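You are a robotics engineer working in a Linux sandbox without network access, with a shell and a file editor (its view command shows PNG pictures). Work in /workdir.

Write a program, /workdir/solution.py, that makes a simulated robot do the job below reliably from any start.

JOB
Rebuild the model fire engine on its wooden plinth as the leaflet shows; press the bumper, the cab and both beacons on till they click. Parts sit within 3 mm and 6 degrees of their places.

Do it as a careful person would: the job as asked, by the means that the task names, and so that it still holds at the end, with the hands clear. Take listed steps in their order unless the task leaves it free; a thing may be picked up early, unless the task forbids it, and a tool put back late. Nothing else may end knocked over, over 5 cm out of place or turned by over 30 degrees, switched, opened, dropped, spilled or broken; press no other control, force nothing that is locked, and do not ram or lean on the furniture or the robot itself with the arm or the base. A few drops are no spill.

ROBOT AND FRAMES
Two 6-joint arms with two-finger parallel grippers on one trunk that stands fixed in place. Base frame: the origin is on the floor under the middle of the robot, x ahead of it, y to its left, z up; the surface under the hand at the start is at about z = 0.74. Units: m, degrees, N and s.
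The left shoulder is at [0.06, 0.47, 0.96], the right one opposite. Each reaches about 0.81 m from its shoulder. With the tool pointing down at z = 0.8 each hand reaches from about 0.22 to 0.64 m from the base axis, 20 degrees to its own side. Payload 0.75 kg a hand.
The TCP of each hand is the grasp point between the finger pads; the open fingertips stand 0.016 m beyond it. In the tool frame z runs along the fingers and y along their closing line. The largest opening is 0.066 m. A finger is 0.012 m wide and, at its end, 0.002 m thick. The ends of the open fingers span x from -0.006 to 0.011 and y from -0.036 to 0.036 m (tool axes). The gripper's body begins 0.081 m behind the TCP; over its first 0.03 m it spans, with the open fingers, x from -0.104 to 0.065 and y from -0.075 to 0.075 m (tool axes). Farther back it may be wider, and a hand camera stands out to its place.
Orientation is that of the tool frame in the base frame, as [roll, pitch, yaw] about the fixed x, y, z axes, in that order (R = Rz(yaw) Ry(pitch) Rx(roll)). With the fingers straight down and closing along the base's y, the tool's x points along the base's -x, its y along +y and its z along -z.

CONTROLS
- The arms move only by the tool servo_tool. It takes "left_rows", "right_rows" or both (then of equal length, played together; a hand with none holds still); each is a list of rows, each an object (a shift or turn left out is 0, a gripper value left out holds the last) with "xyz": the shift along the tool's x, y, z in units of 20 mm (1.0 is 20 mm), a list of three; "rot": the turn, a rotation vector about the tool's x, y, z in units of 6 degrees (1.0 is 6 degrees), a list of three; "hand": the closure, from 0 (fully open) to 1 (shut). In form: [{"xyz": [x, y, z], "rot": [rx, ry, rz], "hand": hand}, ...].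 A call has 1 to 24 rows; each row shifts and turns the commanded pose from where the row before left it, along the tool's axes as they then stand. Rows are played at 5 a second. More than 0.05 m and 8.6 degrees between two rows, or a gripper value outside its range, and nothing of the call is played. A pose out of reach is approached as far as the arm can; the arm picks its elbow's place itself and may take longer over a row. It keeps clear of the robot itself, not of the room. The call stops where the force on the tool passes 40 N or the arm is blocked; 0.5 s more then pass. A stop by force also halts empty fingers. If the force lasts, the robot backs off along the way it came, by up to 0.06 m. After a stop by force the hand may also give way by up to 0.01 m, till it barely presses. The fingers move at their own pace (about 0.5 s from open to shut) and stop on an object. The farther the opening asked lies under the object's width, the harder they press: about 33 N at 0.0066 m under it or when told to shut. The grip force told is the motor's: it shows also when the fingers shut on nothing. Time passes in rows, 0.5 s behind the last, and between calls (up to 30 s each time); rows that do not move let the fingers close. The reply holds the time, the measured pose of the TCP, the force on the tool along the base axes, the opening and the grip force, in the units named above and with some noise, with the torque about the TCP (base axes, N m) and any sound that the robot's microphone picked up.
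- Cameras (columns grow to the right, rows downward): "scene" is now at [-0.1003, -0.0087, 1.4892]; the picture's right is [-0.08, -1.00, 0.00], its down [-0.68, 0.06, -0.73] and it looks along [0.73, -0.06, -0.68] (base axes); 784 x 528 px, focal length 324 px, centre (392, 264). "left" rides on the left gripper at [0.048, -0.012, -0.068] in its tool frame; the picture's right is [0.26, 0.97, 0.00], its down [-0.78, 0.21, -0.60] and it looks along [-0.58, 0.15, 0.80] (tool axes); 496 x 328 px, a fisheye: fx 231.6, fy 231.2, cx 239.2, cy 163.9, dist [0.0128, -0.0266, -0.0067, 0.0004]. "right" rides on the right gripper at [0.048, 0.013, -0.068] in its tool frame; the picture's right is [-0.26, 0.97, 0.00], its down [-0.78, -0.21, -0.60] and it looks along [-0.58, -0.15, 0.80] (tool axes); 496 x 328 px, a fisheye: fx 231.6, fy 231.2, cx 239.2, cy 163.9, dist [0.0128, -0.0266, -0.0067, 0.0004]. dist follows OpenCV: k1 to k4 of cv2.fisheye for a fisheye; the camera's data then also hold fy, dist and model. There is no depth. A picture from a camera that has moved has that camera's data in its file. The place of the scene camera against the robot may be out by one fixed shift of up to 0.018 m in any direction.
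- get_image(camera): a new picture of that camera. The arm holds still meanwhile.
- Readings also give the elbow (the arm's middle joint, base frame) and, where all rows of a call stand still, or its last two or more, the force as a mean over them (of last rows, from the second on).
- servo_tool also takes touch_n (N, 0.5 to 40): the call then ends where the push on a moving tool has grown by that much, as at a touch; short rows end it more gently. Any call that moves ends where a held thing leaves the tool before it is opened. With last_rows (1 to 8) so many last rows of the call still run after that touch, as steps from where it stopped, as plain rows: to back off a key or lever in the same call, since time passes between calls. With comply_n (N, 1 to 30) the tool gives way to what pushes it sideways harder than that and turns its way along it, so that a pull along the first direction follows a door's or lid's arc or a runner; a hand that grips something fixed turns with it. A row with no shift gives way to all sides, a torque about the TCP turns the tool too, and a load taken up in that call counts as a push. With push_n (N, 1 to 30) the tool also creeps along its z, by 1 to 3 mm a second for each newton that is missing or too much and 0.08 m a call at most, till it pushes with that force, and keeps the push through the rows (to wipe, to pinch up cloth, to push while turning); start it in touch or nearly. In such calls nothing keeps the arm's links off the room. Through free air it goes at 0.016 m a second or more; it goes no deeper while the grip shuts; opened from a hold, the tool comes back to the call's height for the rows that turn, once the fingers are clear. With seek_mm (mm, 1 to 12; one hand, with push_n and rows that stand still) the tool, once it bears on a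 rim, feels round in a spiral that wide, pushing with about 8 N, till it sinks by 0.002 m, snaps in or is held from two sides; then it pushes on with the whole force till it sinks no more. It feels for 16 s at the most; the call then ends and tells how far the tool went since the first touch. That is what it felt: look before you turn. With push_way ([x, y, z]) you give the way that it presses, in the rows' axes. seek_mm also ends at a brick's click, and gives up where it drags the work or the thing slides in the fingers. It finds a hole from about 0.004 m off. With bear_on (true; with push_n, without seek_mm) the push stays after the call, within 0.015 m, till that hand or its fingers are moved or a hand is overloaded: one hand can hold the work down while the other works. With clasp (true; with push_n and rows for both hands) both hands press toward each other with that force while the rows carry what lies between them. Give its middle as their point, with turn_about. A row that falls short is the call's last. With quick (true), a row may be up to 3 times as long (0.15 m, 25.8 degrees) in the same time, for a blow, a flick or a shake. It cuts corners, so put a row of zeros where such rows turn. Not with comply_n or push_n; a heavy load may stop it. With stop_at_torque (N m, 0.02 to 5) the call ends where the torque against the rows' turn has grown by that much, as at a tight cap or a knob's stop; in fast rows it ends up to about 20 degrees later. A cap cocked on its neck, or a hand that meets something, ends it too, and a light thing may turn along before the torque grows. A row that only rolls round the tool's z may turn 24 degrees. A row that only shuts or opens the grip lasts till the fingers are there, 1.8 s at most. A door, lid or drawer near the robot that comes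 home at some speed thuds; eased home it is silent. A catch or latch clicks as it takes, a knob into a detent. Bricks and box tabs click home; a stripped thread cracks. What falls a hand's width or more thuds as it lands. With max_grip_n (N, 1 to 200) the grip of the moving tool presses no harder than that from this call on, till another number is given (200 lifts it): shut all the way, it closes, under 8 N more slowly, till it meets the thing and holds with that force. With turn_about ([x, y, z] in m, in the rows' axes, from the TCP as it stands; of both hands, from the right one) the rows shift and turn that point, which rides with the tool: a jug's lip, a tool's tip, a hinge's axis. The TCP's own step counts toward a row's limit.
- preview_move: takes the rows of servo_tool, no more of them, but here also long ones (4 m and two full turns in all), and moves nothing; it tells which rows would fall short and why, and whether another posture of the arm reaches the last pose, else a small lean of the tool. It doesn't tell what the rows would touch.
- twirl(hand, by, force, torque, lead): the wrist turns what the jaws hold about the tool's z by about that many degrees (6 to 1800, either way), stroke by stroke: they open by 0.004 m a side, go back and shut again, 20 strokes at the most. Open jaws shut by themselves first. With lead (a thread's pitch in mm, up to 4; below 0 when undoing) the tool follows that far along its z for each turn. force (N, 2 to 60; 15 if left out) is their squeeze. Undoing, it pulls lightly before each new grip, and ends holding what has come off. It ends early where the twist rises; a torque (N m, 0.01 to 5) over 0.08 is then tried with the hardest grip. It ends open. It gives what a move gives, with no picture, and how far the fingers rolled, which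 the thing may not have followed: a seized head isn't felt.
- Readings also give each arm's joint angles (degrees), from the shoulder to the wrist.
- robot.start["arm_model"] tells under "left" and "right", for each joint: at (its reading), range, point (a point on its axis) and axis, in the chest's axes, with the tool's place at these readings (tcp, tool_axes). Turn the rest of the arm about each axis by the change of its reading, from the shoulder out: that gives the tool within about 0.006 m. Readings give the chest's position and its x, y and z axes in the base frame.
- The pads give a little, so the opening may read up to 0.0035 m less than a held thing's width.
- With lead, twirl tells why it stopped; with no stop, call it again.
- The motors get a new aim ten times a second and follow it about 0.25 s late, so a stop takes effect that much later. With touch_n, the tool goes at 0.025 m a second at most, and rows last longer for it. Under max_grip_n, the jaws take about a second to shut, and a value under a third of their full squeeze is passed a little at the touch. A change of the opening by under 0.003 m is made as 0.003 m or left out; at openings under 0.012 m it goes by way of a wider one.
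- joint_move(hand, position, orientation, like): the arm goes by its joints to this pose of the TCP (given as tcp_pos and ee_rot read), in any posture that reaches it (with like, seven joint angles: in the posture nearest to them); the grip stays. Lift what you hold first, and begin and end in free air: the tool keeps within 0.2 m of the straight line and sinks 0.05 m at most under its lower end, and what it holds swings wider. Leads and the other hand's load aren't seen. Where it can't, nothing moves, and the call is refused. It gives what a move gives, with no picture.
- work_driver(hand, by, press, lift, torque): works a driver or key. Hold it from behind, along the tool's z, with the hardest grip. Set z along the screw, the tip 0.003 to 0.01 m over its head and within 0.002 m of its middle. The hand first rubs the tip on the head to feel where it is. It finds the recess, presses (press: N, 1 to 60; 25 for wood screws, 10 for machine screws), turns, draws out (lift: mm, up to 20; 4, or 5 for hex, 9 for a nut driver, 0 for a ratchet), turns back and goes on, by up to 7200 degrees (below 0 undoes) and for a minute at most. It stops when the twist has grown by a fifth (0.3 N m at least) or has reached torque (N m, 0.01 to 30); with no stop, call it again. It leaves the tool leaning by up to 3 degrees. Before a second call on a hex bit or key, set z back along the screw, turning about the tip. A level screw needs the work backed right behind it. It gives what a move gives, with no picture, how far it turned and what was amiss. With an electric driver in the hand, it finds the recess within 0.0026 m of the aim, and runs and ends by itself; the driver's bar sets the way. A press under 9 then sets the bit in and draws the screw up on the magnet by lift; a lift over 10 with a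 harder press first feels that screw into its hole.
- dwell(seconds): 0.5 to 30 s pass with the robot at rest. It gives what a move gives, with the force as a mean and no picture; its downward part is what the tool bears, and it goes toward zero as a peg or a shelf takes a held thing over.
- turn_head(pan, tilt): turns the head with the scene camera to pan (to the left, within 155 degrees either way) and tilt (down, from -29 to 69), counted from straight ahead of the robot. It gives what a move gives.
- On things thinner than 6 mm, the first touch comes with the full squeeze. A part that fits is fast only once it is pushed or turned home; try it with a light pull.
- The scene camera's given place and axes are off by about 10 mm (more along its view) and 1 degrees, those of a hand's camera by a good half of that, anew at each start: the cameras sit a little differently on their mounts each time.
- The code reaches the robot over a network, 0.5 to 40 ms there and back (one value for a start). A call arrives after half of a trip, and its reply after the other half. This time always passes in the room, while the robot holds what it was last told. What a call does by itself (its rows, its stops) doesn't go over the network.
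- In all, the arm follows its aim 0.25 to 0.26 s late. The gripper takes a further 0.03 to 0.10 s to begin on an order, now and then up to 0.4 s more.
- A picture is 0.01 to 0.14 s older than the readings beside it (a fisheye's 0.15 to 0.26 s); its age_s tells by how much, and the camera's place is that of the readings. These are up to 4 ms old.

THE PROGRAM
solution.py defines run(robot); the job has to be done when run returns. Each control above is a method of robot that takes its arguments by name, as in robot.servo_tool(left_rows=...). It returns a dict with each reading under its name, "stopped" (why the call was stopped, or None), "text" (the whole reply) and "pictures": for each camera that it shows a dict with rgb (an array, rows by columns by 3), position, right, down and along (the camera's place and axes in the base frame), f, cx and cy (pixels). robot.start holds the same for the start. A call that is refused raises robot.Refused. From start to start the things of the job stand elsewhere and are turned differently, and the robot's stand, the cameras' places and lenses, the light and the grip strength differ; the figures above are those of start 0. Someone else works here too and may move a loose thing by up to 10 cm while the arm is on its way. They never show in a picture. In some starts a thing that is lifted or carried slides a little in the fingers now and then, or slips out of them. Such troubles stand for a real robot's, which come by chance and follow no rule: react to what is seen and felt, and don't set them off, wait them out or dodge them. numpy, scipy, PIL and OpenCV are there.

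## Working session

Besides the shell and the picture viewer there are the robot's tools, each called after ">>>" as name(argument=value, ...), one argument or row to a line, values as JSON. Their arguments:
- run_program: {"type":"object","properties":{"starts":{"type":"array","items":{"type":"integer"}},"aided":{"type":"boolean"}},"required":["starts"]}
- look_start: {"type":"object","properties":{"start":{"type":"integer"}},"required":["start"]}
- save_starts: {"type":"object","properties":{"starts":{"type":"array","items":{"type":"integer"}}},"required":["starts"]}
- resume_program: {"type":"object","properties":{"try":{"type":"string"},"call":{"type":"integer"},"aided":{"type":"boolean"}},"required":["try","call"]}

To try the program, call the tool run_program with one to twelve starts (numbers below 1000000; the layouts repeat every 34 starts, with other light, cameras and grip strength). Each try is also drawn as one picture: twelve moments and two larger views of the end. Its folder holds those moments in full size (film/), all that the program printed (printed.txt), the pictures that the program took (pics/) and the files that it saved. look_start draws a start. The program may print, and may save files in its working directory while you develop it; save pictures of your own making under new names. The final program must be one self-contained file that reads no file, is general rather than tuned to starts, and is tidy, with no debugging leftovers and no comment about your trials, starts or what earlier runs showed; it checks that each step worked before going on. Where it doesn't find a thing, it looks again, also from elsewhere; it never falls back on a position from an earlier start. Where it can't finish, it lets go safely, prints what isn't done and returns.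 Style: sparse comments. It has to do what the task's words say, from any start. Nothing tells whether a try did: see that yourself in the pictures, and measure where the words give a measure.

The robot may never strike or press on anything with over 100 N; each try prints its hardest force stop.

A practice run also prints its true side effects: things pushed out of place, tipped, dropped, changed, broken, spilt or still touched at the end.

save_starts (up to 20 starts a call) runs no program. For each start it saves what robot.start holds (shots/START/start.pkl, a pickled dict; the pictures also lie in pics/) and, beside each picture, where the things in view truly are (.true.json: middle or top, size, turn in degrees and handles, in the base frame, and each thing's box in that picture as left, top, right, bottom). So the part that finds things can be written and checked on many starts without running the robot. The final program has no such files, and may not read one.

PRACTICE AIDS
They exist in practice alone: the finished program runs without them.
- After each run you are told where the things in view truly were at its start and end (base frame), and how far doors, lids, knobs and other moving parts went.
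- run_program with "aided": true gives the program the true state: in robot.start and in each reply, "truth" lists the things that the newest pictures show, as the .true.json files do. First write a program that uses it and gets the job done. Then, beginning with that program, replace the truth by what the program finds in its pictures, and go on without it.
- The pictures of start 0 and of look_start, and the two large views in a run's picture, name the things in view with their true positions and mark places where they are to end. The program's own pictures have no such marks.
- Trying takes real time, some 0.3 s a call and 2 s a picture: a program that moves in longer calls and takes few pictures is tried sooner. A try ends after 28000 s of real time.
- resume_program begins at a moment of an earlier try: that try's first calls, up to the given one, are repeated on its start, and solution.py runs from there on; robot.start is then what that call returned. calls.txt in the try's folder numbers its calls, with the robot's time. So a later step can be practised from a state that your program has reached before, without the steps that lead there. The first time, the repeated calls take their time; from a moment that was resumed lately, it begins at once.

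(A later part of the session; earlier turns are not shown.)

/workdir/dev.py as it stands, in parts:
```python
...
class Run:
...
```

```bash
cd /workdir && awk -F'[][]' '$2>=718 && $2<=925' runs/043_start208/notes.txt | grep -vE "locate|look |find |looked|try |watch" | awk '/down/{last=$0;n++;next}{if(n)print "      ..."n" downs, last:",substr(last,1,100); n=0; print}' | cut -c1-160 | head -70; ls *.py | tr '\n' ' '
```

```text
[718]    follow 0 match 0.73/0.73 share 0.25/0.25
[718]    in hand 118 0.03 -0.00 0.01 -0.01 -0.02 -0.00 width 9.7 TRUTH [1.1 0.1 0.4] yaw 11 tilt 4/0
[724]    follow 0 match 0.72/0.72 share 0.26/0.26
[724]    in hand 119 0.02 0.00 0.00 0.00 -0.00 0.00 width 9.7 TRUTH [ 1.  -0.6  1.1] yaw 11 tilt 4/0
      ...22 downs, last: [746]    down -0.6 [0.52 0.03 5.92] [-0.15 -0.51 -0.16] [3.6, -6.7, 10.8]
[753]    settle False 6 [ 0.66 -0.03 -4.27] -> [-1.24  0.59 -3.17] [-0.14  0.23  0.32] trim [-0.15  0.25 -0.18  0.03  0.25  0.1 ]
[755]    follow 0 match 0.71/0.71 share 0.23/0.23
[755]    in hand 120 0.02 -0.00 0.00 -0.00 -0.01 -0.00 width 9.7 TRUTH [0.8 0.1 0.7] yaw 11 tilt 3/0
      ...30 downs, last: [785]    down -0.6 [ 1.7  -0.65  5.59] [-0.16 -0.82 -0.28] [4.8, -7.2, 13.2]
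[792]    settle False 6 [ 0.37 -1.5  -4.12] -> [-0.49 -1.04  2.75] [-0.6   0.23  0.25] trim [ 0.04 -0.29  0.71 -0.09 -0.35 -0.23]
[794]    follow 0 match 0.71/0.71 share 0.19/0.19
[794]    in hand 121 0.02 -0.00 0.01 -0.00 -0.01 -0.00 width 9.7 TRUTH [ 1.6 -0.3  0.6] yaw 11 tilt 2/1
      ...21 downs, last: [815]    down -0.6 [ 1.45 -0.76  5.68] [-0.04 -0.67 -0.35] [4.1, -6.0, 10.2]
[823]    follow 0 match 0.67/0.67 share 0.23/0.23
[823]    in hand 122 0.02 -0.00 0.01 -0.00 -0.01 -0.00 width 9.7 TRUTH [1.3 0.  0.3] yaw 11 tilt 2/0
      ...15 downs, last: [838]    down -0.6 [0.56 0.52 5.58] [-0.22 -0.61 -0.15] [-6.8, 9.8, 8.3]
[845]    follow 0 match 0.71/0.71 share 0.23/0.23
[845]    in hand 123 0.02 -0.00 0.01 -0.00 -0.01 -0.00 width 9.7 TRUTH [ 1.8 -0.1  0.3] yaw 11 tilt 2/0
      ...21 downs, last: [866]    down -0.6 [ 0.72 -0.52  5.77] [ 0.08 -0.52 -0.37] [2.4, -6.1, 9.9]
[873]    settle False 6 [ 0.76  2.01 -4.42] -> [-0.4   0.5   0.87] [0.02 0.12 0.33] trim [-0.12 -0.11  0.6   0.17  0.26 -0.22]
[875]    follow 3 match 0.67/0.67 share 0.33/0.23
[875]    in hand 124 -0.29 0.00 1.27 0.00 -0.00 0.00 width 9.7 TRUTH [0.6 0.1 2.1] yaw 11 tilt 2/0
      ...13 downs, last: [888]    down -0.6 [ 2.22 -1.32  4.7 ] [-0.01 -0.74 -0.18] [-6.3, 7.8, 6.4]
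[894]    follow 0 match 0.70/0.70 share 0.33/0.33
[894]    in hand 125 0.03 0.00 0.01 0.01 -0.01 0.00 width 9.7 TRUTH [ 0.6 -0.2  2. ] yaw 11 tilt 2/0
      ...11 downs, last: [905]    down -0.6 [ 1.74 -0.7   4.7 ] [-0.21 -0.37 -0.04] [-12.6, 14.5, 7.5]
[913]    follow 0 match 0.67/0.67 share 0.33/0.33
[913]    in hand 126 0.03 0.01 0.01 0.00 -0.01 0.00 width 9.7 TRUTH [ 0.8 -0.4  2.1] yaw 11 tilt 3/0
bn.py c1.py c2.py cfit.py ck.py crops.py d1.py d2.py d3.py d4.py d5.py dev.py e1.py e2.py e3.py ed.py f1.py fake.py fake2.py ffit.py fin.py g1.py g2.py h1.py k1.py lay.py mfit.py o3.py ortho.py p1.py p2.py p3.py p4.py p5.py p6.py pfit.py pk.py plot.py prep.py q1.py q2.py q3.py q4.py q5.py q6.py r1.py r2.py r3.py r4.py r5.py r6.py r7.py reg.py s1.py solution.py sv.py t1.py t10.py t11.py t2.py t3.py t4.py t5.py t6.py t7.py t8.py t9.py tab.py tab2.py tab3.py u1.py u2.py u3.py u4.py u5.py u6.py u7.py util.py v1.py v2.py v3.py v4.py v5.py w1.py 
```

```bash
cd /workdir && awk -F'[][]' '$2>=724 && $2<=746' runs/043_start208/notes.txt | grep down | cut -c1-110; awk -F'[][]' '$2>=913 && $2<=965' runs/043_start208/notes.txt | grep -E "down|SITS|RESULT|found|TROUBLE" | cut -c1-130 | tail -18; cat r7.py | head -40; cat > /tmp/tr.py <<'EOF'
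from dev import *
r=Run(sys.argv[1]); a,b=map(int,sys.argv[2:4]); last=None
for i,(m,kw,x) in enumerate(r.log[a:b],a):
    for t in x.get('truth') or []:
        if t['name']==sys.argv[4]:
            s=(t['centre'],t['tilt'])
            if s!=last: print(i+1,s,end='; ')
            last=s
print([t for _,_,x in r.log[:b] for t in x.get('truth') or [] if t['name']=='front bumper'][-1])
EOF
./py /tmp/tr.py 043_start208 720 790 'brass bell'
```

```text
[725]    down 8.4 [ 0.14 -0.66  9.76] [-0.09 -0.07 -0.19] [-0.9, 1.8, 4.6]
[726]    down 8.4 [ 0.37 -0.51  6.34] [ 0.05  0.07 -0.18] [-13.3, 15.0, 2.4]
[727]    down 8.4 [-0.04 -0.18  6.35] [ 0.13  0.09 -0.23] [16.2, -19.0, -6.0]
[728]    down 8.4 [0.19 0.06 6.75] [ 0.24  0.01 -0.28] [14.3, -16.5, -6.4]
[729]    down 8.4 [ 0.37 -0.49  9.27] [ 0.1  -0.13 -0.29] [9.3, -10.5, -6.4]
[730]    down 6.9 [ 0.37 -0.52  9.37] [-0.22 -0.2   0.21] [-8.6, 10.8, 3.8]
[731]    down 5.4 [ 0.68 -0.59  5.97] [-0.06 -0.17 -0.08] [-12.1, 14.7, 3.2]
[732]    down 6.9 [ 0.34 -0.53  6.06] [ 0.19 -0.11 -0.13] [16.1, -17.9, -7.0]
[733]    down 6.9 [-0.85  0.95  6.46] [ 0.41  0.05 -0.17] [14.9, -18.3, -5.7]
[734]    down 6.9 [-0.5   1.14  7.67] [ 0.35 -0.07 -0.12] [-10.8, 12.8, 1.4]
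[735]    down 6.9 [-0.15  0.74  8.08] [ 0.29 -0.18 -0.07] [-10.3, 12.6, 3.1]
[736]    down 6.9 [-0.15  0.26  6.38] [ 0.38 -0.17 -0.12] [-11.8, 13.7, 4.0]
[737]    down 5.4 [ 0.6  -2.05  8.16] [-0.26 -0.11 -0.39] [-5.1, 6.2, -2.9]
[738]    down 6.9 [ 1.38 -1.64  9.05] [-0.26 -0.11 -0.3 ] [8.7, -10.3, -3.7]
[739]    down 6.9 [-0.17 -0.03  6.54] [-0.2   0.11  0.26] [12.5, -15.4, -4.1]
[740]    down 5.4 [ 0.49 -0.77  6.02] [-0.23  0.21  0.25] [-14.3, 16.3, 4.1]
[741]    down 6.9 [ 0.17 -0.3   6.25] [ 0.33  0.03 -0.13] [16.3, -19.3, -5.3]
[742]    down 5.4 [-0.46  0.26  6.25] [ 0.14  0.09 -0.03] [15.8, -20.1, -4.0]
[743]    down 3.9 [-0.26  0.16  6.07] [-0.32 -0.14  0.18] [11.5, -15.0, 2.6]
[744]    down 2.4 [-0.27  0.18  6.07] [-0.24 -0.11  0.13] [1.2, -2.9, 5.7]
[745]    down 0.9 [0.38 0.11 6.01] [-0.17 -0.41 -0.16] [3.3, -6.1, 9.8]
[746]    down -0.6 [0.52 0.03 5.92] [-0.15 -0.51 -0.16] [3.6, -6.7, 10.8]
[921]    down 0.9 [ 0.6  -0.45  3.78] [ 0.11 -0.17  0.06] [-4.7, 2.8, 7.1]
[922]    down -0.6 [ 0.58 -0.31  3.68] [ 0.19 -0.14  0.11] [-2.2, 1.3, 8.3]
[923]    down -2.1 [ 0.81 -0.44  3.02] [ 0.07 -0.39 -0.08] [2.7, -6.3, 11.3]
[933]    SITS bell 127 -0.03 0.01 0.70 -0.02 -0.02 -0.00 lead -0.00 there -0.83
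[936]    SITS bell 128 -0.02 0.01 0.71 -0.01 -0.03 -0.00 lead 0.44 there -0.82
[939]    SITS bell 129 -0.01 0.01 0.72 -0.03 0.00 0.00 lead -0.04 there -0.83
[939]    RESULT bell 129 False TRUTH [103.1 -54.2 -52.2] yaw -107 tilt 100/0
[939] TROUBLE bell the bell doesn't sit
[944]    found bell [210.  72.   0.] 0.81 0.26 TRUTH [ 1.4 -3.5 -2.1] yaw -65 tilt 100/0
[944] TROUBLE bell no hand gets at the bell
[952]    found bell [213.  72.  -2.] 0.89 0.01 TRUTH [-1.5 -3.8 -0. ] yaw -111 tilt 100/90
[952] TROUBLE bell no hand gets at the bell
[956]    found bell [214.  67.   0.] 1.05 0.10 TRUTH [-2.5  0.8 -2.1] yaw -93 tilt 100/0
[956] TROUBLE bell no hand gets at the bell
[960]    found bell [212.  71.  -2.] 0.92 0.03 TRUTH [-1.2 -3.  -0. ] yaw -101 tilt 100/90
[960] TROUBLE bell no hand gets at the bell
[964]    found bell [211.  69.  -2.] 1.00 0.09 TRUTH [ 0.2 -0.7 -0. ] yaw 55 tilt 100/90
[964] TROUBLE bell no hand gets at the bell
from dev import *
def note(*a): pass
for d in sys.argv[1:]:
    r=Run(d); notes=open(r.d+'/notes.txt').read().split('\n'); out=[]
    mats={s:Arm.__new__(Arm) for s in ('left','right')}
    for a in mats.values(): a.mats=[]
    for n in range(3,22,3):
        if n in r.shots: p=r.pic(n); mats[p.side].appraise(p)
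    seen=set()
    for l in notes:
        if ' SITS ' not in l: continue
        n=int([w for w in l.split() if w.isdigit()][0]); name=l.split('SITS ')[1].split(' %d '%n)[0]
        pic=r.pic(n); mats[pic.side].appraise(pic); b=Builder.__new__(Builder); b.scene=scene_at(r,n)
        t=max((t for t in b.scene.things if t.kind and t.kind.name==name),key=lambda t:round(t.centre[2]/20)*1000-np.linalg.norm(pic.project(t.centre)-pic.centre))
        lead,there,off=b.judge(t,pic,() if name in seen else t.kind.mistakes); seen.add(name)
        if lead<.3 or there<.15: out.append('%s#%d %.2f/%.2f'%(name,n,lead,there))
    print(d,out,flush=True)
721 ([0.544, 0.063, 0.81], 3); 722 ([0.544, 0.062, 0.81], 4); 723 ([0.543, 0.062, 0.81], 4); 725 ([0.544, 0.062, 0.808], 4); 726 ([0.544, 0.063, 0.805], 4); 729 ([0.544, 0.063, 0.808], 4); 731 ([0.544, 0.063, 0.805], 4); 733 ([0.543, 0.064, 0.805], 4); 734 ([0.543, 0.064, 0.806], 4); 735 ([0.544, 0.064, 0.807], 4); 736 ([0.544, 0.063, 0.805], 4); 737 ([0.544, 0.061, 0.807], 4); 738 ([0.545, 0.062, 0.807], 4); 739 ([0.544, 0.063, 0.805], 4); 740 ([0.544, 0.062, 0.805], 4); 741 ([0.544, 0.063, 0.805], 4); 742 ([0.543, 0.063, 0.805], 4); 743 ([0.543, 0.064, 0.805], 4); 744 ([0.543, 0.063, 0.805], 4); 745 ([0.544, 0.063, 0.805], 3); 748 ([0.543, 0.066, 0.805], 3); 749 ([0.544, 0.065, 0.808], 3); 750 ([0.544, 0.064, 0.808], 3); 751 ([0.544, 0.063, 0.812], 3); 752 ([0.543, 0.063, 0.806], 3); 753 ([0.542, 0.064, 0.806], 3); 756 ([0.544, 0.063, 0.807], 3); 758 ([0.543, 0.063, 0.805], 3); 759 ([0.544, 0.063, 0.805], 3); 763 ([0.545, 0.062, 0.805], 3); 764 ([0.544, 0.063, 0.806], 3); 765 ([0.544, 0.062, 0.805], 3); 766 ([0.544, 0.063, 0.805], 3); 767 ([0.545, 0.064, 0.805], 3); 770 ([0.544, 0.063, 0.805], 3); 773 ([0.544, 0.063, 0.805], 4); 774 ([0.544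, 0.063, 0.805], 3); 776 ([0.545, 0.061, 0.81], 3); 777 ([0.544, 0.062, 0.807], 3); 778 ([0.544, 0.063, 0.806], 3); 779 ([0.544, 0.063, 0.805], 3); 784 ([0.545, 0.063, 0.805], 3); 785 ([0.545, 0.063, 0.804], 2); 786 ([0.546, 0.062, 0.805], 2); 787 ([0.545, 0.062, 0.805], 2); 788 ([0.544, 0.063, 0.805], 3); 790 ([0.545, 0.064, 0.806], 2); {'name': 'front bumper', 'centre': [0.511, 0.064, 0.788], 'size': [0.023, 0.077, 0.017], 'yaw': -91.0, 'tilt': 0, 'foot_top_z': [0.779, 0.796]}
```

```bash
cd /workdir && ls && ls src && wc -l src/*.py && cat mk.sh
```

```text
__pycache__
bn.py
both.sh
c1.py
c2.py
cfit.py
ck.py
crops.py
d1.py
d2.py
d3.py
d4.py
d5.py
dev.py
e1.py
e2.py
e3.py
ed.py
f1.py
fake.py
fake2.py
ffit.py
fin.py
g1.py
g2.py
h1.py
k1.py
lay.py
mfit.py
mk.sh
mon.sh
n.sh
o3.py
old
ortho.py
p1.py
p2.py
p3.py
p4.py
p5.py
p6.py
pfit.py
pics
pk.py
plot.py
prep.py
py
q1.py
q2.py
q3.py
q4.py
q5.py
q6.py
r1.py
r2.py
r3.py
r4.py
r5.py
r6.py
r7.py
reg.py
runs
s1.py
shots
solution.py
src
start0
sv.py
t1.py
t10.py
t11.py
t2.py
t3.py
t4.py
t5.py
t6.py
t7.py
t8.py
t9.py
tab.py
tab2.py
tab3.py
u1.py
u2.py
u3.py
u4.py
u5.py
u6.py
u7.py
util.py
v
v1.py
v2.py
v3.py
v4.py
v5.py
w1.py
a_geom.py
b_prim.py
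b_qkit.py
c_pic.py
d_kin.py
e_fit.py
e_load.py
f_find.py
g_scene.py
g_stray.py
h_arm.py
i_plan.py
k_look.py
m_job.py
x_log.py
y1.py
y2.py
   225 src/a_geom.py
    30 src/b_prim.py
   278 src/b_qkit.py
   217 src/c_pic.py
   109 src/d_kin.py
    69 src/e_fit.py
    71 src/e_load.py
   177 src/f_find.py
   312 src/g_scene.py
    76 src/g_stray.py
   297 src/h_arm.py
   211 src/i_plan.py
   204 src/k_look.py
   421 src/m_job.py
   126 src/x_log.py
     4 src/y1.py
    21 src/y2.py
  2848 total
#!/bin/bash
cd /workdir
if [ $# = 0 ]; then cat src/[a-w]_*.py | grep -v '^ *note(' > solution.py; else cat src/[a-w]_*.py $(for f in "$@"; do echo src/$f.py; done) > solution.py; fi
python3 -m py_compile solution.py
```

```bash
cd /workdir && cat src/m_job.py
```

```text
# The job

# Where to try in turn when a part comes to stand on its pins' tips, in units of its play.
PECKS = np.array([(0, 0), (0, 0), (1, 0), (-1, 0), (0, 1), (0, -1), (1.3, 1.3), (-1.3, -1.3), (1.3, -1.3), (-1.3, 1.3),
                  (2.4, 0), (-2.4, 0), (0, 2.4), (0, -2.4)])


def squared(place, grasp, share=1.0):
    """Where a part at this place in the hand comes to lie when the jaws have closed on it and turned it square."""
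    middle = apply(grasp, PAD)
    face = np.eye(3)[np.abs(grasp[:3, 1]).argmax()]
    axis = place[:3, :3] @ face * np.sign(face @ grasp[:3, 1])
    R = turn(share * unit(np.cross(axis, [0, 1, 0])) * np.arccos(min(axis[1], 1))) @ place[:3, :3]
    return pose(apply(place, middle) * [1, 0, 1], R) @ pose(-middle)


class Builder(Bench):
    def look_round(self):
        self.get_bearings()
        pictures = self.survey()
        self.find([CHASSIS], pictures)
        if not self.loose:
            raise Defeat("the chassis can't be found")
        self.built["chassis"], = self.loose
        self.find(PARTS, pictures)

    def build(self):
        tries, shunned = Counter(), {name: [] for name, *_ in STEPS}
        for _ in range(3):
            while step := next((step for step in STEPS if step[0] not in self.built), None):
                tries[step[0]] += 1
                if tries[step[0]] > 15:
                    raise Defeat("the %s won't go on" % step[0])
                try:
                    self.transfer(step, shunned[step[0]])
                except Trouble as trouble:
                    note("TROUBLE", step[0], trouble)
                    self.recover(step)
                    self.review([step[2]])
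            if self.review([name for name, *_ in STEPS]):
                return
        raise Defeat("parts keep coming off")

    def review(self, names):
        """Inspects those of these parts that are only set on; any that has come off is loose again."""
        for name, kind, *_ in STEPS:
            if name in names and name in self.built and not kind.press and kind is not INTERIOR:
                thing = self.built.pop(name)
                if self.inspect(thing, trust=0.4):
                    self.built[name] = thing
        return all(name in self.built for name in names)

    def seat(self, step):
        return self.built[step[2]].T @ pose(step[3])

    def at_hand(self, kind):
        """The loose parts of this kind, once all that is in doubt has been looked into."""
        for _ in range(3):
            if self.clues or self.scene.missing([kind] * PARTS.count(kind)):
                self.find(PARTS)
            if things := [thing for thing in self.loose if thing.kind is kind]:
                return things
        raise Defeat("the %s is nowhere to be seen" % kind.name)

    def transfer(self, step, shunned):
        """Takes the part to its seat, or to where it can be taken better."""
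        things = self.at_hand(step[1])
        for thing in things:
            seated = thing.kind.aligned(self.seat(step), thing.T)
            if thing.fallen and np.abs(apply(thing.T - seated, thing.shape.corners)).max() < 2.5:
                thing.T, thing.fallen = seated, False
                return self.finish(step, thing)
        seat = reachable_seat(self.arms, self.scene, things[0], self.seat(step))
        if seat is None:
            raise Defeat("the %s's seat is out of reach" % step[0])
        plans = [(plan_transfer(self.arms, self.scene, thing, seat, shunned, direct=thing.lead > 0.1 or not ground(thing.centre)), thing)
                 for thing in things if not thing.fallen]
        if not any(plan for plan, _ in plans):
            plans = [(plan_fetch(self.arms, self.scene, thing, shunned), thing) for thing in things]
        plan, thing = min(plans, key=lambda pair: pair[0].cost if pair[0] else np.inf)
        if plan is None:
            for arm in self.arms:
                arm.stretch()
            self.lose(thing, thing.centre)
            raise Trouble("no hand gets at the %s" % step[0])
        arm, thing.T = plan.arm, thing.T @ plan.spin
        note("PLAN", step[0], arm.side, "cost %.1f width %.1f opening %.1f" % (plan.cost, plan.width, plan.opening), thing.centre, "->", plan.goal is not None and plan.goal[:3, 3], plan.final, (thing.T @ plan.grasp)[:3, 2])
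        shunned.append((arm, thing.T @ plan.grasp))
        self.park(but=arm)
        self.pick(thing, plan)
        shunned.pop()
        astray = offset(arm.load.place, inv(plan.grasp))
        note("   astray", fmt(astray), apply(arm.load.place @ plan.grasp, PAD) - PAD)
        if plan.goal is None or np.linalg.norm(astray[3:]) > 6 * DEG or np.linalg.norm(apply(arm.load.place @ plan.grasp, PAD) - PAD) > 3:
            plan = (plan_transfer(self.arms, self.scene, thing, seat, holder=arm, direct=plan.final)
                    or plan_laying(self.arms, self.scene, arm))
            note("   onward", plan and (plan.cost, plan.goal[2, :3], (plan.goal @ plan.grasp)[:3, 2]))
            if plan is None:
                raise Trouble("there is no room to set the %s down" % step[0])
        if plan.final:
            self.insert(arm, step, plan.goal)
        else:
            self.set_down(arm, plan.goal)

    def recover(self, step):
        """Draws the hands up, and sets down what they still hold."""
        for arm, attempt in itertools.product(self.arms, range(4)):
            if arm.load and (arm.width < 1.2 or attempt == 3):
                self.lose(arm.load.thing, arm.tool[:3, 3])
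                arm.load = None
            if arm.parked or attempt and not arm.load and arm.width > OPEN - 4:
                continue
            with contextlib.suppress(Trouble):
                if arm.room(arm.tool) < 15:
                    arm.glide([backed(arm.tool, 35)], pace=12)
                if not arm.load:
                    arm.grip(OPEN)
                    continue
                self.in_hand(arm, arm.look())
                plan = attempt < 2 and (plan_transfer(self.arms, self.scene, arm.load.thing, self.seat(step), holder=arm, direct=False)
                                        or plan_laying(self.arms, self.scene, arm))
                self.set_down(arm, plan.goal if plan else arm.load.origin)

    def locate(self, thing, pic, shift=2.0, angle=3.0, reaches=(3, 2)):
        """Refits a loose part with a new picture; the older ones count only if they agree."""
        alone = self.scene.fit(thing, [pic], rest_prior(thing, shift, angle), reaches=reaches)[0]
        moved = np.abs(apply(alone, thing.shape.corners) - apply(thing.T, thing.shape.corners)).max() > 2 and not thing.kind.round
        thing.pictures = [pic] if moved else thing.pictures[-3:] + [pic]
        return self.scene.refit(thing, thing.pictures, rest_prior(thing, shift, angle), reaches)

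    def sight(self, arm, thing):
        """Looks at a loose part again, and fits it by its outline and by its colours. Gives the picture and the likeness."""
        pic = self.look(arm, thing)
        views = [self.scene.view_of(thing, pic)]

        def fitted(start, pictures, credit=0.0):
            thing.T, thing.pictures = start, pictures
            self.locate(thing, pic, 3, 4, (6, 4, 3, 2))
            likeness = self.scene.likeness(thing, pic)
            return likeness + 0.6 * red_match(thing.shape, thing.T, views) + credit, likeness, thing.T, thing.pictures

        fits = [fitted(thing.T, thing.pictures, 0.1)]
        starts = [climb(thing.shape, thing.T, views)] + [thing.T @ T for T in thing.kind.mistakes if T[0, 0] > 0.99]
        _, likeness, thing.T, thing.pictures = max(fits + [fitted(T, []) for T in starts], key=lambda fit: fit[0])
        note("   likeness %.2f" % likeness, thing.T is not fits[0][2] and "CLIMBED")
        return pic, likeness

    def pick(self, thing, plan):
        arm = plan.arm

        def hold(dz=0.0):
            return backed(thing.T @ plan.grasp, dz)

        tips = apply(hold(), [(x, y * plan.opening / 2, 16) for x in (-1.1, 8.9) for y in (-1, 1)])
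        clear = max(apply(thing.T, thing.shape.corners)[:, 2].max() - tips[:, 2].min(), 4) + 3
        if arm.width < OPEN - 4:
            arm.grip(OPEN)
        arm.travel(hold(max(clear + 28, TALLEST - tips[:, 2].min())))
        pic, likeness = self.sight(arm, thing)
        if likeness < min(thing.merit / 2, 0.6):
            self.lose(thing, thing.centre)
            raise Trouble("the %s isn't where it was" % thing.kind.name)
        self.note_strays(pic, thing.centre)
        if self.clues:
            raise Trouble("things have been moved")
        if arm.strain(hold()) == np.inf or self.scene.hand_gap(hold(), plan.opening, [thing]) < -0.5:
            raise Trouble("the %s lies otherwise than thought" % thing.kind.name)
        arm.grip(plan.opening)
        arm.glide([hold(clear + 6)])
        arm.settle(hold(clear + 2), within=1.0)
        self.locate(thing, arm.look())
        for dz in np.arange(clear - 2, 1, -4):
            arm.step(hold(dz))
            if np.linalg.norm(arm.miss(hold(dz))[:2]) > 1.5:
                arm.settle(hold(dz), within=1.0, tries=3)
        arm.settle(hold(), within=0.8)
        if arm.miss(hold())[2] > 3.5:
            raise Trouble("the fingers don't get down round the %s" % thing.kind.name)
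        arm.relax()
        if np.linalg.norm(arm.miss(hold())) > 1.8:
            arm.settle(hold(), within=0.8)
        closing = arm.tool
        arm.grip(0, max_grip_n=25)
        note("   gripped", arm.width, arm.reply[arm.side + "_grasp_force"])
        if arm.width < 1.2 or abs(arm.width - plan.width) > 3 + 0.5 * plan.width * (plan.goal is None):
            arm.grip(plan.opening)
            self.lose(thing, thing.centre)
            raise Trouble("the grip on the %s missed" % thing.kind.name)
        arm.lower(closing, PAD, 1)
        pic = arm.look()
        place = inv(arm.tool) @ thing.T
        place[1, 3] -= apply(place @ plan.grasp, PAD)[1]
        fits = []
        for share in (0, 0.33, 0.67, 1) if plan.goal is None else [0 if thing.kind.round else 1]:
            thing.T = arm.tool @ squared(place, plan.grasp, share)
            doubt = (1.5, 4) if plan.goal is None else (np.array([0.7, 0.7, 0.2]), np.array([0.5, 0.5, 1]))
            fits.append((self.scene.refit(thing, [pic], spread(*doubt), (4, 3, 2)), thing.T))
        share, thing.T = max(fits, key=lambda fit: fit[0])
        arm.load, thing.pictures = Load(thing, inv(arm.tool) @ thing.T, arm.width, pic.seen_from(arm.mount)), []
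        note("   held", pic.n, fmt(offset(arm.load.place, place)), "%.2f" % share)
        arm.glide([raised(arm.tool, 25)], pace=12)
        if plan.goal is None:
            self.in_hand(arm, arm.look())

    def in_hand(self, arm, pic):
        arm.load.thing.T = arm.tool @ arm.load.place
        arm.load.follow(pic.seen_from(arm.mount, pic.free & ~self.scene.hidden(arm.load.thing, pic)), -arm.tool[2, :3])
        arm.load.thing.T = arm.tool @ arm.load.place

    def set_down(self, arm, goal):
        load = arm.load
        arm.travel(raised(goal, 18) @ inv(load.place))
        self.in_hand(arm, arm.look())
        for dz in (9, 5, 2.5):
            arm.settle(raised(goal, dz) @ inv(load.place), within=2, tries=3)
        for dz in (1, 0, -1, -2):
            arm.step(raised(goal, dz) @ inv(load.place), learn=False)
            if apply(arm.tool @ load.place, load.thing.shape.corners)[:, 2].min() < 0.4:
                break
        load.thing.T = resting(load.thing.shape, arm.tool @ load.place)
        self.release(arm)
        if load.thing.fallen or load.thing.doubtful or goal[2, 2] < 0.999 or self.sight(arm, load.thing)[1] < 1.1:
            self.lose(load.thing, load.thing.centre)

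    def release(self, arm):
        """Opens as far as there is room, and draws back."""
        arm.relax()
        tool, thing = arm.tool, arm.load.thing
        margin = next((m for m in (16, 11, 7) if self.scene.hand_gap(tool, min(arm.width + m, OPEN), [thing], 3) > 1.5), 4)
        arm.load = None
        arm.grip(min(arm.width + margin, OPEN))
        for dz in np.arange(3, apply(thing.T, thing.shape.corners)[:, 2].max() - tool[2, 3] + 22, 4):
            arm.step(backed(tool, dz))
        arm.glide([backed(arm.tool, 30)], pace=12)
        arm.grip(OPEN)

    def watch(self, step, arm):
        """Refits the held part, the chassis and this step's carrier with a new picture."""
        pic, chassis, carrier = arm.look(), self.built["chassis"], self.built[step[2]]
        if arm.load:
            self.in_hand(arm, pic)
            pic = pic.seen_from(pic.T, pic.free & ~grown(pic.covered(arm.load.thing.shape.solids, arm.load.thing.T), 3))
        chassis.pictures = chassis.pictures[-1:] + [pic]
        T, _, share = self.scene.fit(chassis, chassis.pictures, rest_prior(chassis, 1.0, 0.4), reaches=(4, 3, 2), most=700)
        note("   watch chassis", fmt(offset(T, chassis.T)), "%.2f" % share)
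        shift = T @ inv(chassis.T)
        for thing in self.built.values():
            thing.T = T if thing is chassis else shift @ thing.T
        if carrier is not chassis:
            T, _, share = self.scene.fit(carrier, [pic], spread(np.array([0.5, 0.5, 0.1]), np.array([0.1, 0.1, 0.4])), reaches=(3, 2), most=500)
            note("   watch carrier", fmt(offset(T, carrier.T)), "%.2f" % share)
            carrier.T = T

    def insert(self, arm, step, goal):
        """Sets the held part on its pins, lets go, and presses it home if it clicks."""
        thing, twist = arm.load.thing, inv(self.seat(step)) @ goal
        arm.sounds, self.built["chassis"].pictures = "", []
        arm.travel(raised(goal, thing.kind.mouths[0] + 22) @ inv(arm.load.place))
        self.watch(step, arm)
        with self.steadying(self.built[step[2]], arm):
            self.peck(arm, step, twist)
            thing.T = thing.kind.aligned(self.seat(step), goal)
            if thing.kind is BEACON:  # fingertips would slide off its dome
                arm.press(arm.load.place[:3, 3], thing.T[:3, 3])
            if self.built[step[2]].kind.tail:
                self.line_up(arm)
            self.release(arm)
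        self.finish(step, thing, bool(thing.kind.press) and arm.clicked)

    def finish(self, step, thing, clicked=False):
        if not clicked and not self.inspect(thing, [T for T in thing.kind.mistakes if abs(T[0, 0]) > 0.99]):
            raise Trouble("the %s doesn't sit" % step[0])
        if thing.kind.press and not clicked:
            self.press_home(thing)
        self.built[step[0]] = thing

    def peck(self, arm, step, twist):
        """Lowers the held part gently, here and there if need be, till it slides onto its pins."""
        load, kind = arm.load, step[1]
        mouths, low_enough = kind.mouths, 2.0 if self.built[step[2]].kind.tail else 0.5

        def aim(aside=(0, 0)):
            return nudge(self.seat(step) @ twist, np.r_[aside, 0, 0, 0, 0]) @ inv(load.place)

        for aside in PECKS * kind.play:
            if arm.strain(aim()) == np.inf or self.scene.hand_gap(aim(), load.width, [load.thing]) < -1.5:
                raise Trouble("the %s sits badly in the hand" % step[0])
            place = load.place
            arm.settle(raised(aim(aside), mouths[0] + 4), place[:3, 3], within=0.8, tries=6)
            self.watch(step, arm)
            if np.linalg.norm(apply(load.place - place, kind.shape.middle)) > 2.5:  # to be seen better from higher up
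                load.place, mouths = place, kind.mouths
                arm.glide([raised(aim(aside), mouths[0] + 22)], pace=12)
                self.watch(step, arm)
                continue
            for mouth, floor in zip(mouths, [*np.add(mouths[1:], 3.5), low_enough]):
                if (height := arm.thread(aim(aside), load.place[:3, 3], mouth, floor)) > floor:
                    break
            if height < (2.8 if kind.shape.size[0] > 80 else min(mouths[-1], 7.3) - 2.2):
                return
            mouths = kind.mouths if height > mouths[-1] + 3 else mouths[-1:]
            arm.relax()
        raise Trouble("the %s doesn't find its pins" % step[0])

    def line_up(self, arm):
        """Draws the held part toward the model's middle line, against the play of all that carries it."""
        chassis, point = self.built["chassis"].T, arm.load.place[:3, 3]
        goal = pose(-chassis[:3, 1] * apply(inv(chassis) @ arm.tool, point)[1]) @ arm.tool
        for _ in range(3):
            note("   LINE UP", arm.miss(goal, point))
            if abs(arm.miss(goal, point) @ chassis[:3, 1]) > 1.3:
                arm.step(goal, point, learn=False)

    @contextlib.contextmanager
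    def steadying(self, carrier, busy):
        """Rests the other hand's fingertips on the tail of a part that would tip under the busy hand's push."""
        arm, found = next(arm for arm in self.arms if arm is not busy), None
        if carrier.kind.tail and arm.outward * (apply(carrier.T, carrier.kind.tail) - busy.tool[:3, 3])[1] > 0:
            tools, tips = touches(apply(carrier.T, carrier.kind.tail))
            apart = np.linalg.norm((tools - busy.tool)[:, :3] @ [0, 0, -130, 1], axis=1)
            with self.scene.sharing(busy.hand):
                found = cheapest(touch_strains(arm, tools) + (np.maximum(320 - apart, 0) / 25) ** 2, lambda i: (
                    0 if self.scene.hand_gap(tools[i], 0, [carrier]) > 6 else np.inf, 0), 400)
        if found is None:
            yield
            return
        touch, tip = tools[found[0]], tips[found[0]]
        note("   STEADY", touch[:3, 2], "%.1f" % found[1], apart[found[0]])
        try:
            with self.scene.sharing(busy.hand):
                self.approach(arm, touch, tip)
            arm.lower(raised(touch, 1), tip, 0)
            arm.relax()
            note("   steady at", arm.miss(touch, tip))
            with self.scene.sharing(arm.hand):
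                yield
        finally:
            with self.scene.sharing(busy.hand):
                if not arm.parked:
                    arm.glide([raised(arm.tool, 25)], pace=12)
                self.park(but=busy)
                arm.grip(OPEN)

    def approach(self, arm, touch, tip):
        """Brings the closed fingertips to just over where they are to touch."""
        arm.grip(0)
        arm.travel(raised(touch, 16))
        arm.look()
        for dz in (8, 4):
            arm.settle(raised(touch, dz), tip, within=0.6)

    def judge(self, thing, pic, mistakes):
        """How much better a picture suits a part on its seat than off it, how surely it is there, and its best place off the seat."""
        seat, shape, fits = thing.T, thing.shape, []
        lifts = [pose((0, 0, 0.8)), pose((0, 0, 7.3))] + [pose((0, 0, 4), ry(s / shape.size[0])) for s in (10, -10) if shape.size[0] > 80]
        for k, start in enumerate([*lifts, *mistakes]):
            thing.T = seat @ start
            T, _, share = self.scene.fit(thing, [pic], spread(np.array([0.4, 0.4, 0.9]), 1), reaches=(3, 2))
            seated = k < len(lifts) and apply(T - seat, shape.corners)[:, 2].max() < 3.4
            fits.append((share + red_match(shape, T, [pic]) + self.scene.favours(pic, thing, T, fits[0][2] if fits else T), seated, T))
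        thing.T = seat
        on, off = (max((fit for fit in fits if fit[1] == seated), key=lambda fit: fit[0], default=(fits[0][0] - 1, seated, seat))
                   for seated in (True, False))
        note("   SITS", thing.kind.name, pic.n, fmt(offset(on[2], seat)), "lead %.2f there %.2f" % (on[0] - off[0], self.scene.favours(pic, thing, on[2])))
        return on[0] - off[0], self.scene.favours(pic, thing, (on if on[0] > off[0] else off)[2]), off[2]

    def inspect(self, thing, mistakes=(), trust=0.0):
        """Whether a part, seen from the side, is down on its seat. In doubt it is looked at from elsewhere too."""
        pictures, verdicts, lead, there = [], [], 0, 0
        while len(pictures) < 3 and (lead < 0.25 or there < 0):
            if not (pic := self.view(thing.centre, max(110, thing.shape.radius + 30), 48, pictures, across=thing.length)):
                break
            pictures.append(pic)
            verdicts.append(self.judge(thing, pic, mistakes))
            lead, there = np.mean([verdict[:2] for verdict in verdicts], 0)
        if there < -0.05 - trust / 2:
            self.lose(thing, thing.centre)
        elif lead < -0.2 - trust:
            thing.T = min(verdicts, key=lambda verdict: verdict[0])[2]
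        else:
            return True
        return False

    def press_home(self, thing):
        """Presses on the part with closed fingertips till it clicks."""
        spot = apply(thing.T, thing.kind.press)
        tools, tips = touches(spot)
        costs, arm = min(((touch_strains(arm, tools), arm) for arm in self.arms), key=lambda option: option[0].min() + option[1].parked)
        for _ in range(6):
            found = cheapest(costs, lambda i: (0.3 * max(4 - self.scene.hand_gap(tools[i], 0, [thing], 4), 0) ** 2, 0), 400)
            if found is None:
                break
            touch, tip = tools[found[0]], tips[found[0]]
            note("   PRESS", thing.kind.name, touch[:3, 2], touch[:3, 0], "%.1f" % found[1])
            costs += np.abs(tools - touch)[:, :3, :3].max((1, 2)) < 0.6
            self.park(but=arm)
            self.approach(arm, touch, tip)
            arm.sounds = ""
            for dz in (2, 0, -1):
                arm.step(raised(touch, dz), tip, learn=False)
            arm.press(tip, spot)
            arm.glide([raised(touch, 25)], pace=12)
            arm.grip(OPEN)
            if arm.clicked:
                return
            if not self.inspect(thing):
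                raise Trouble("the %s came off under the fingers" % thing.kind.name)
        print("No click was heard from the %s." % thing.kind.name)


def run(robot):
    builder = Builder(robot)
    try:
        builder.look_round()
        builder.build()
    except (Trouble, Defeat) as trouble:
        print("Stopped: %s. Not done: %s." % (trouble, ", ".join(name for name, *_ in STEPS if name not in builder.built)))
    with contextlib.suppress(Trouble):
        builder.park()
```

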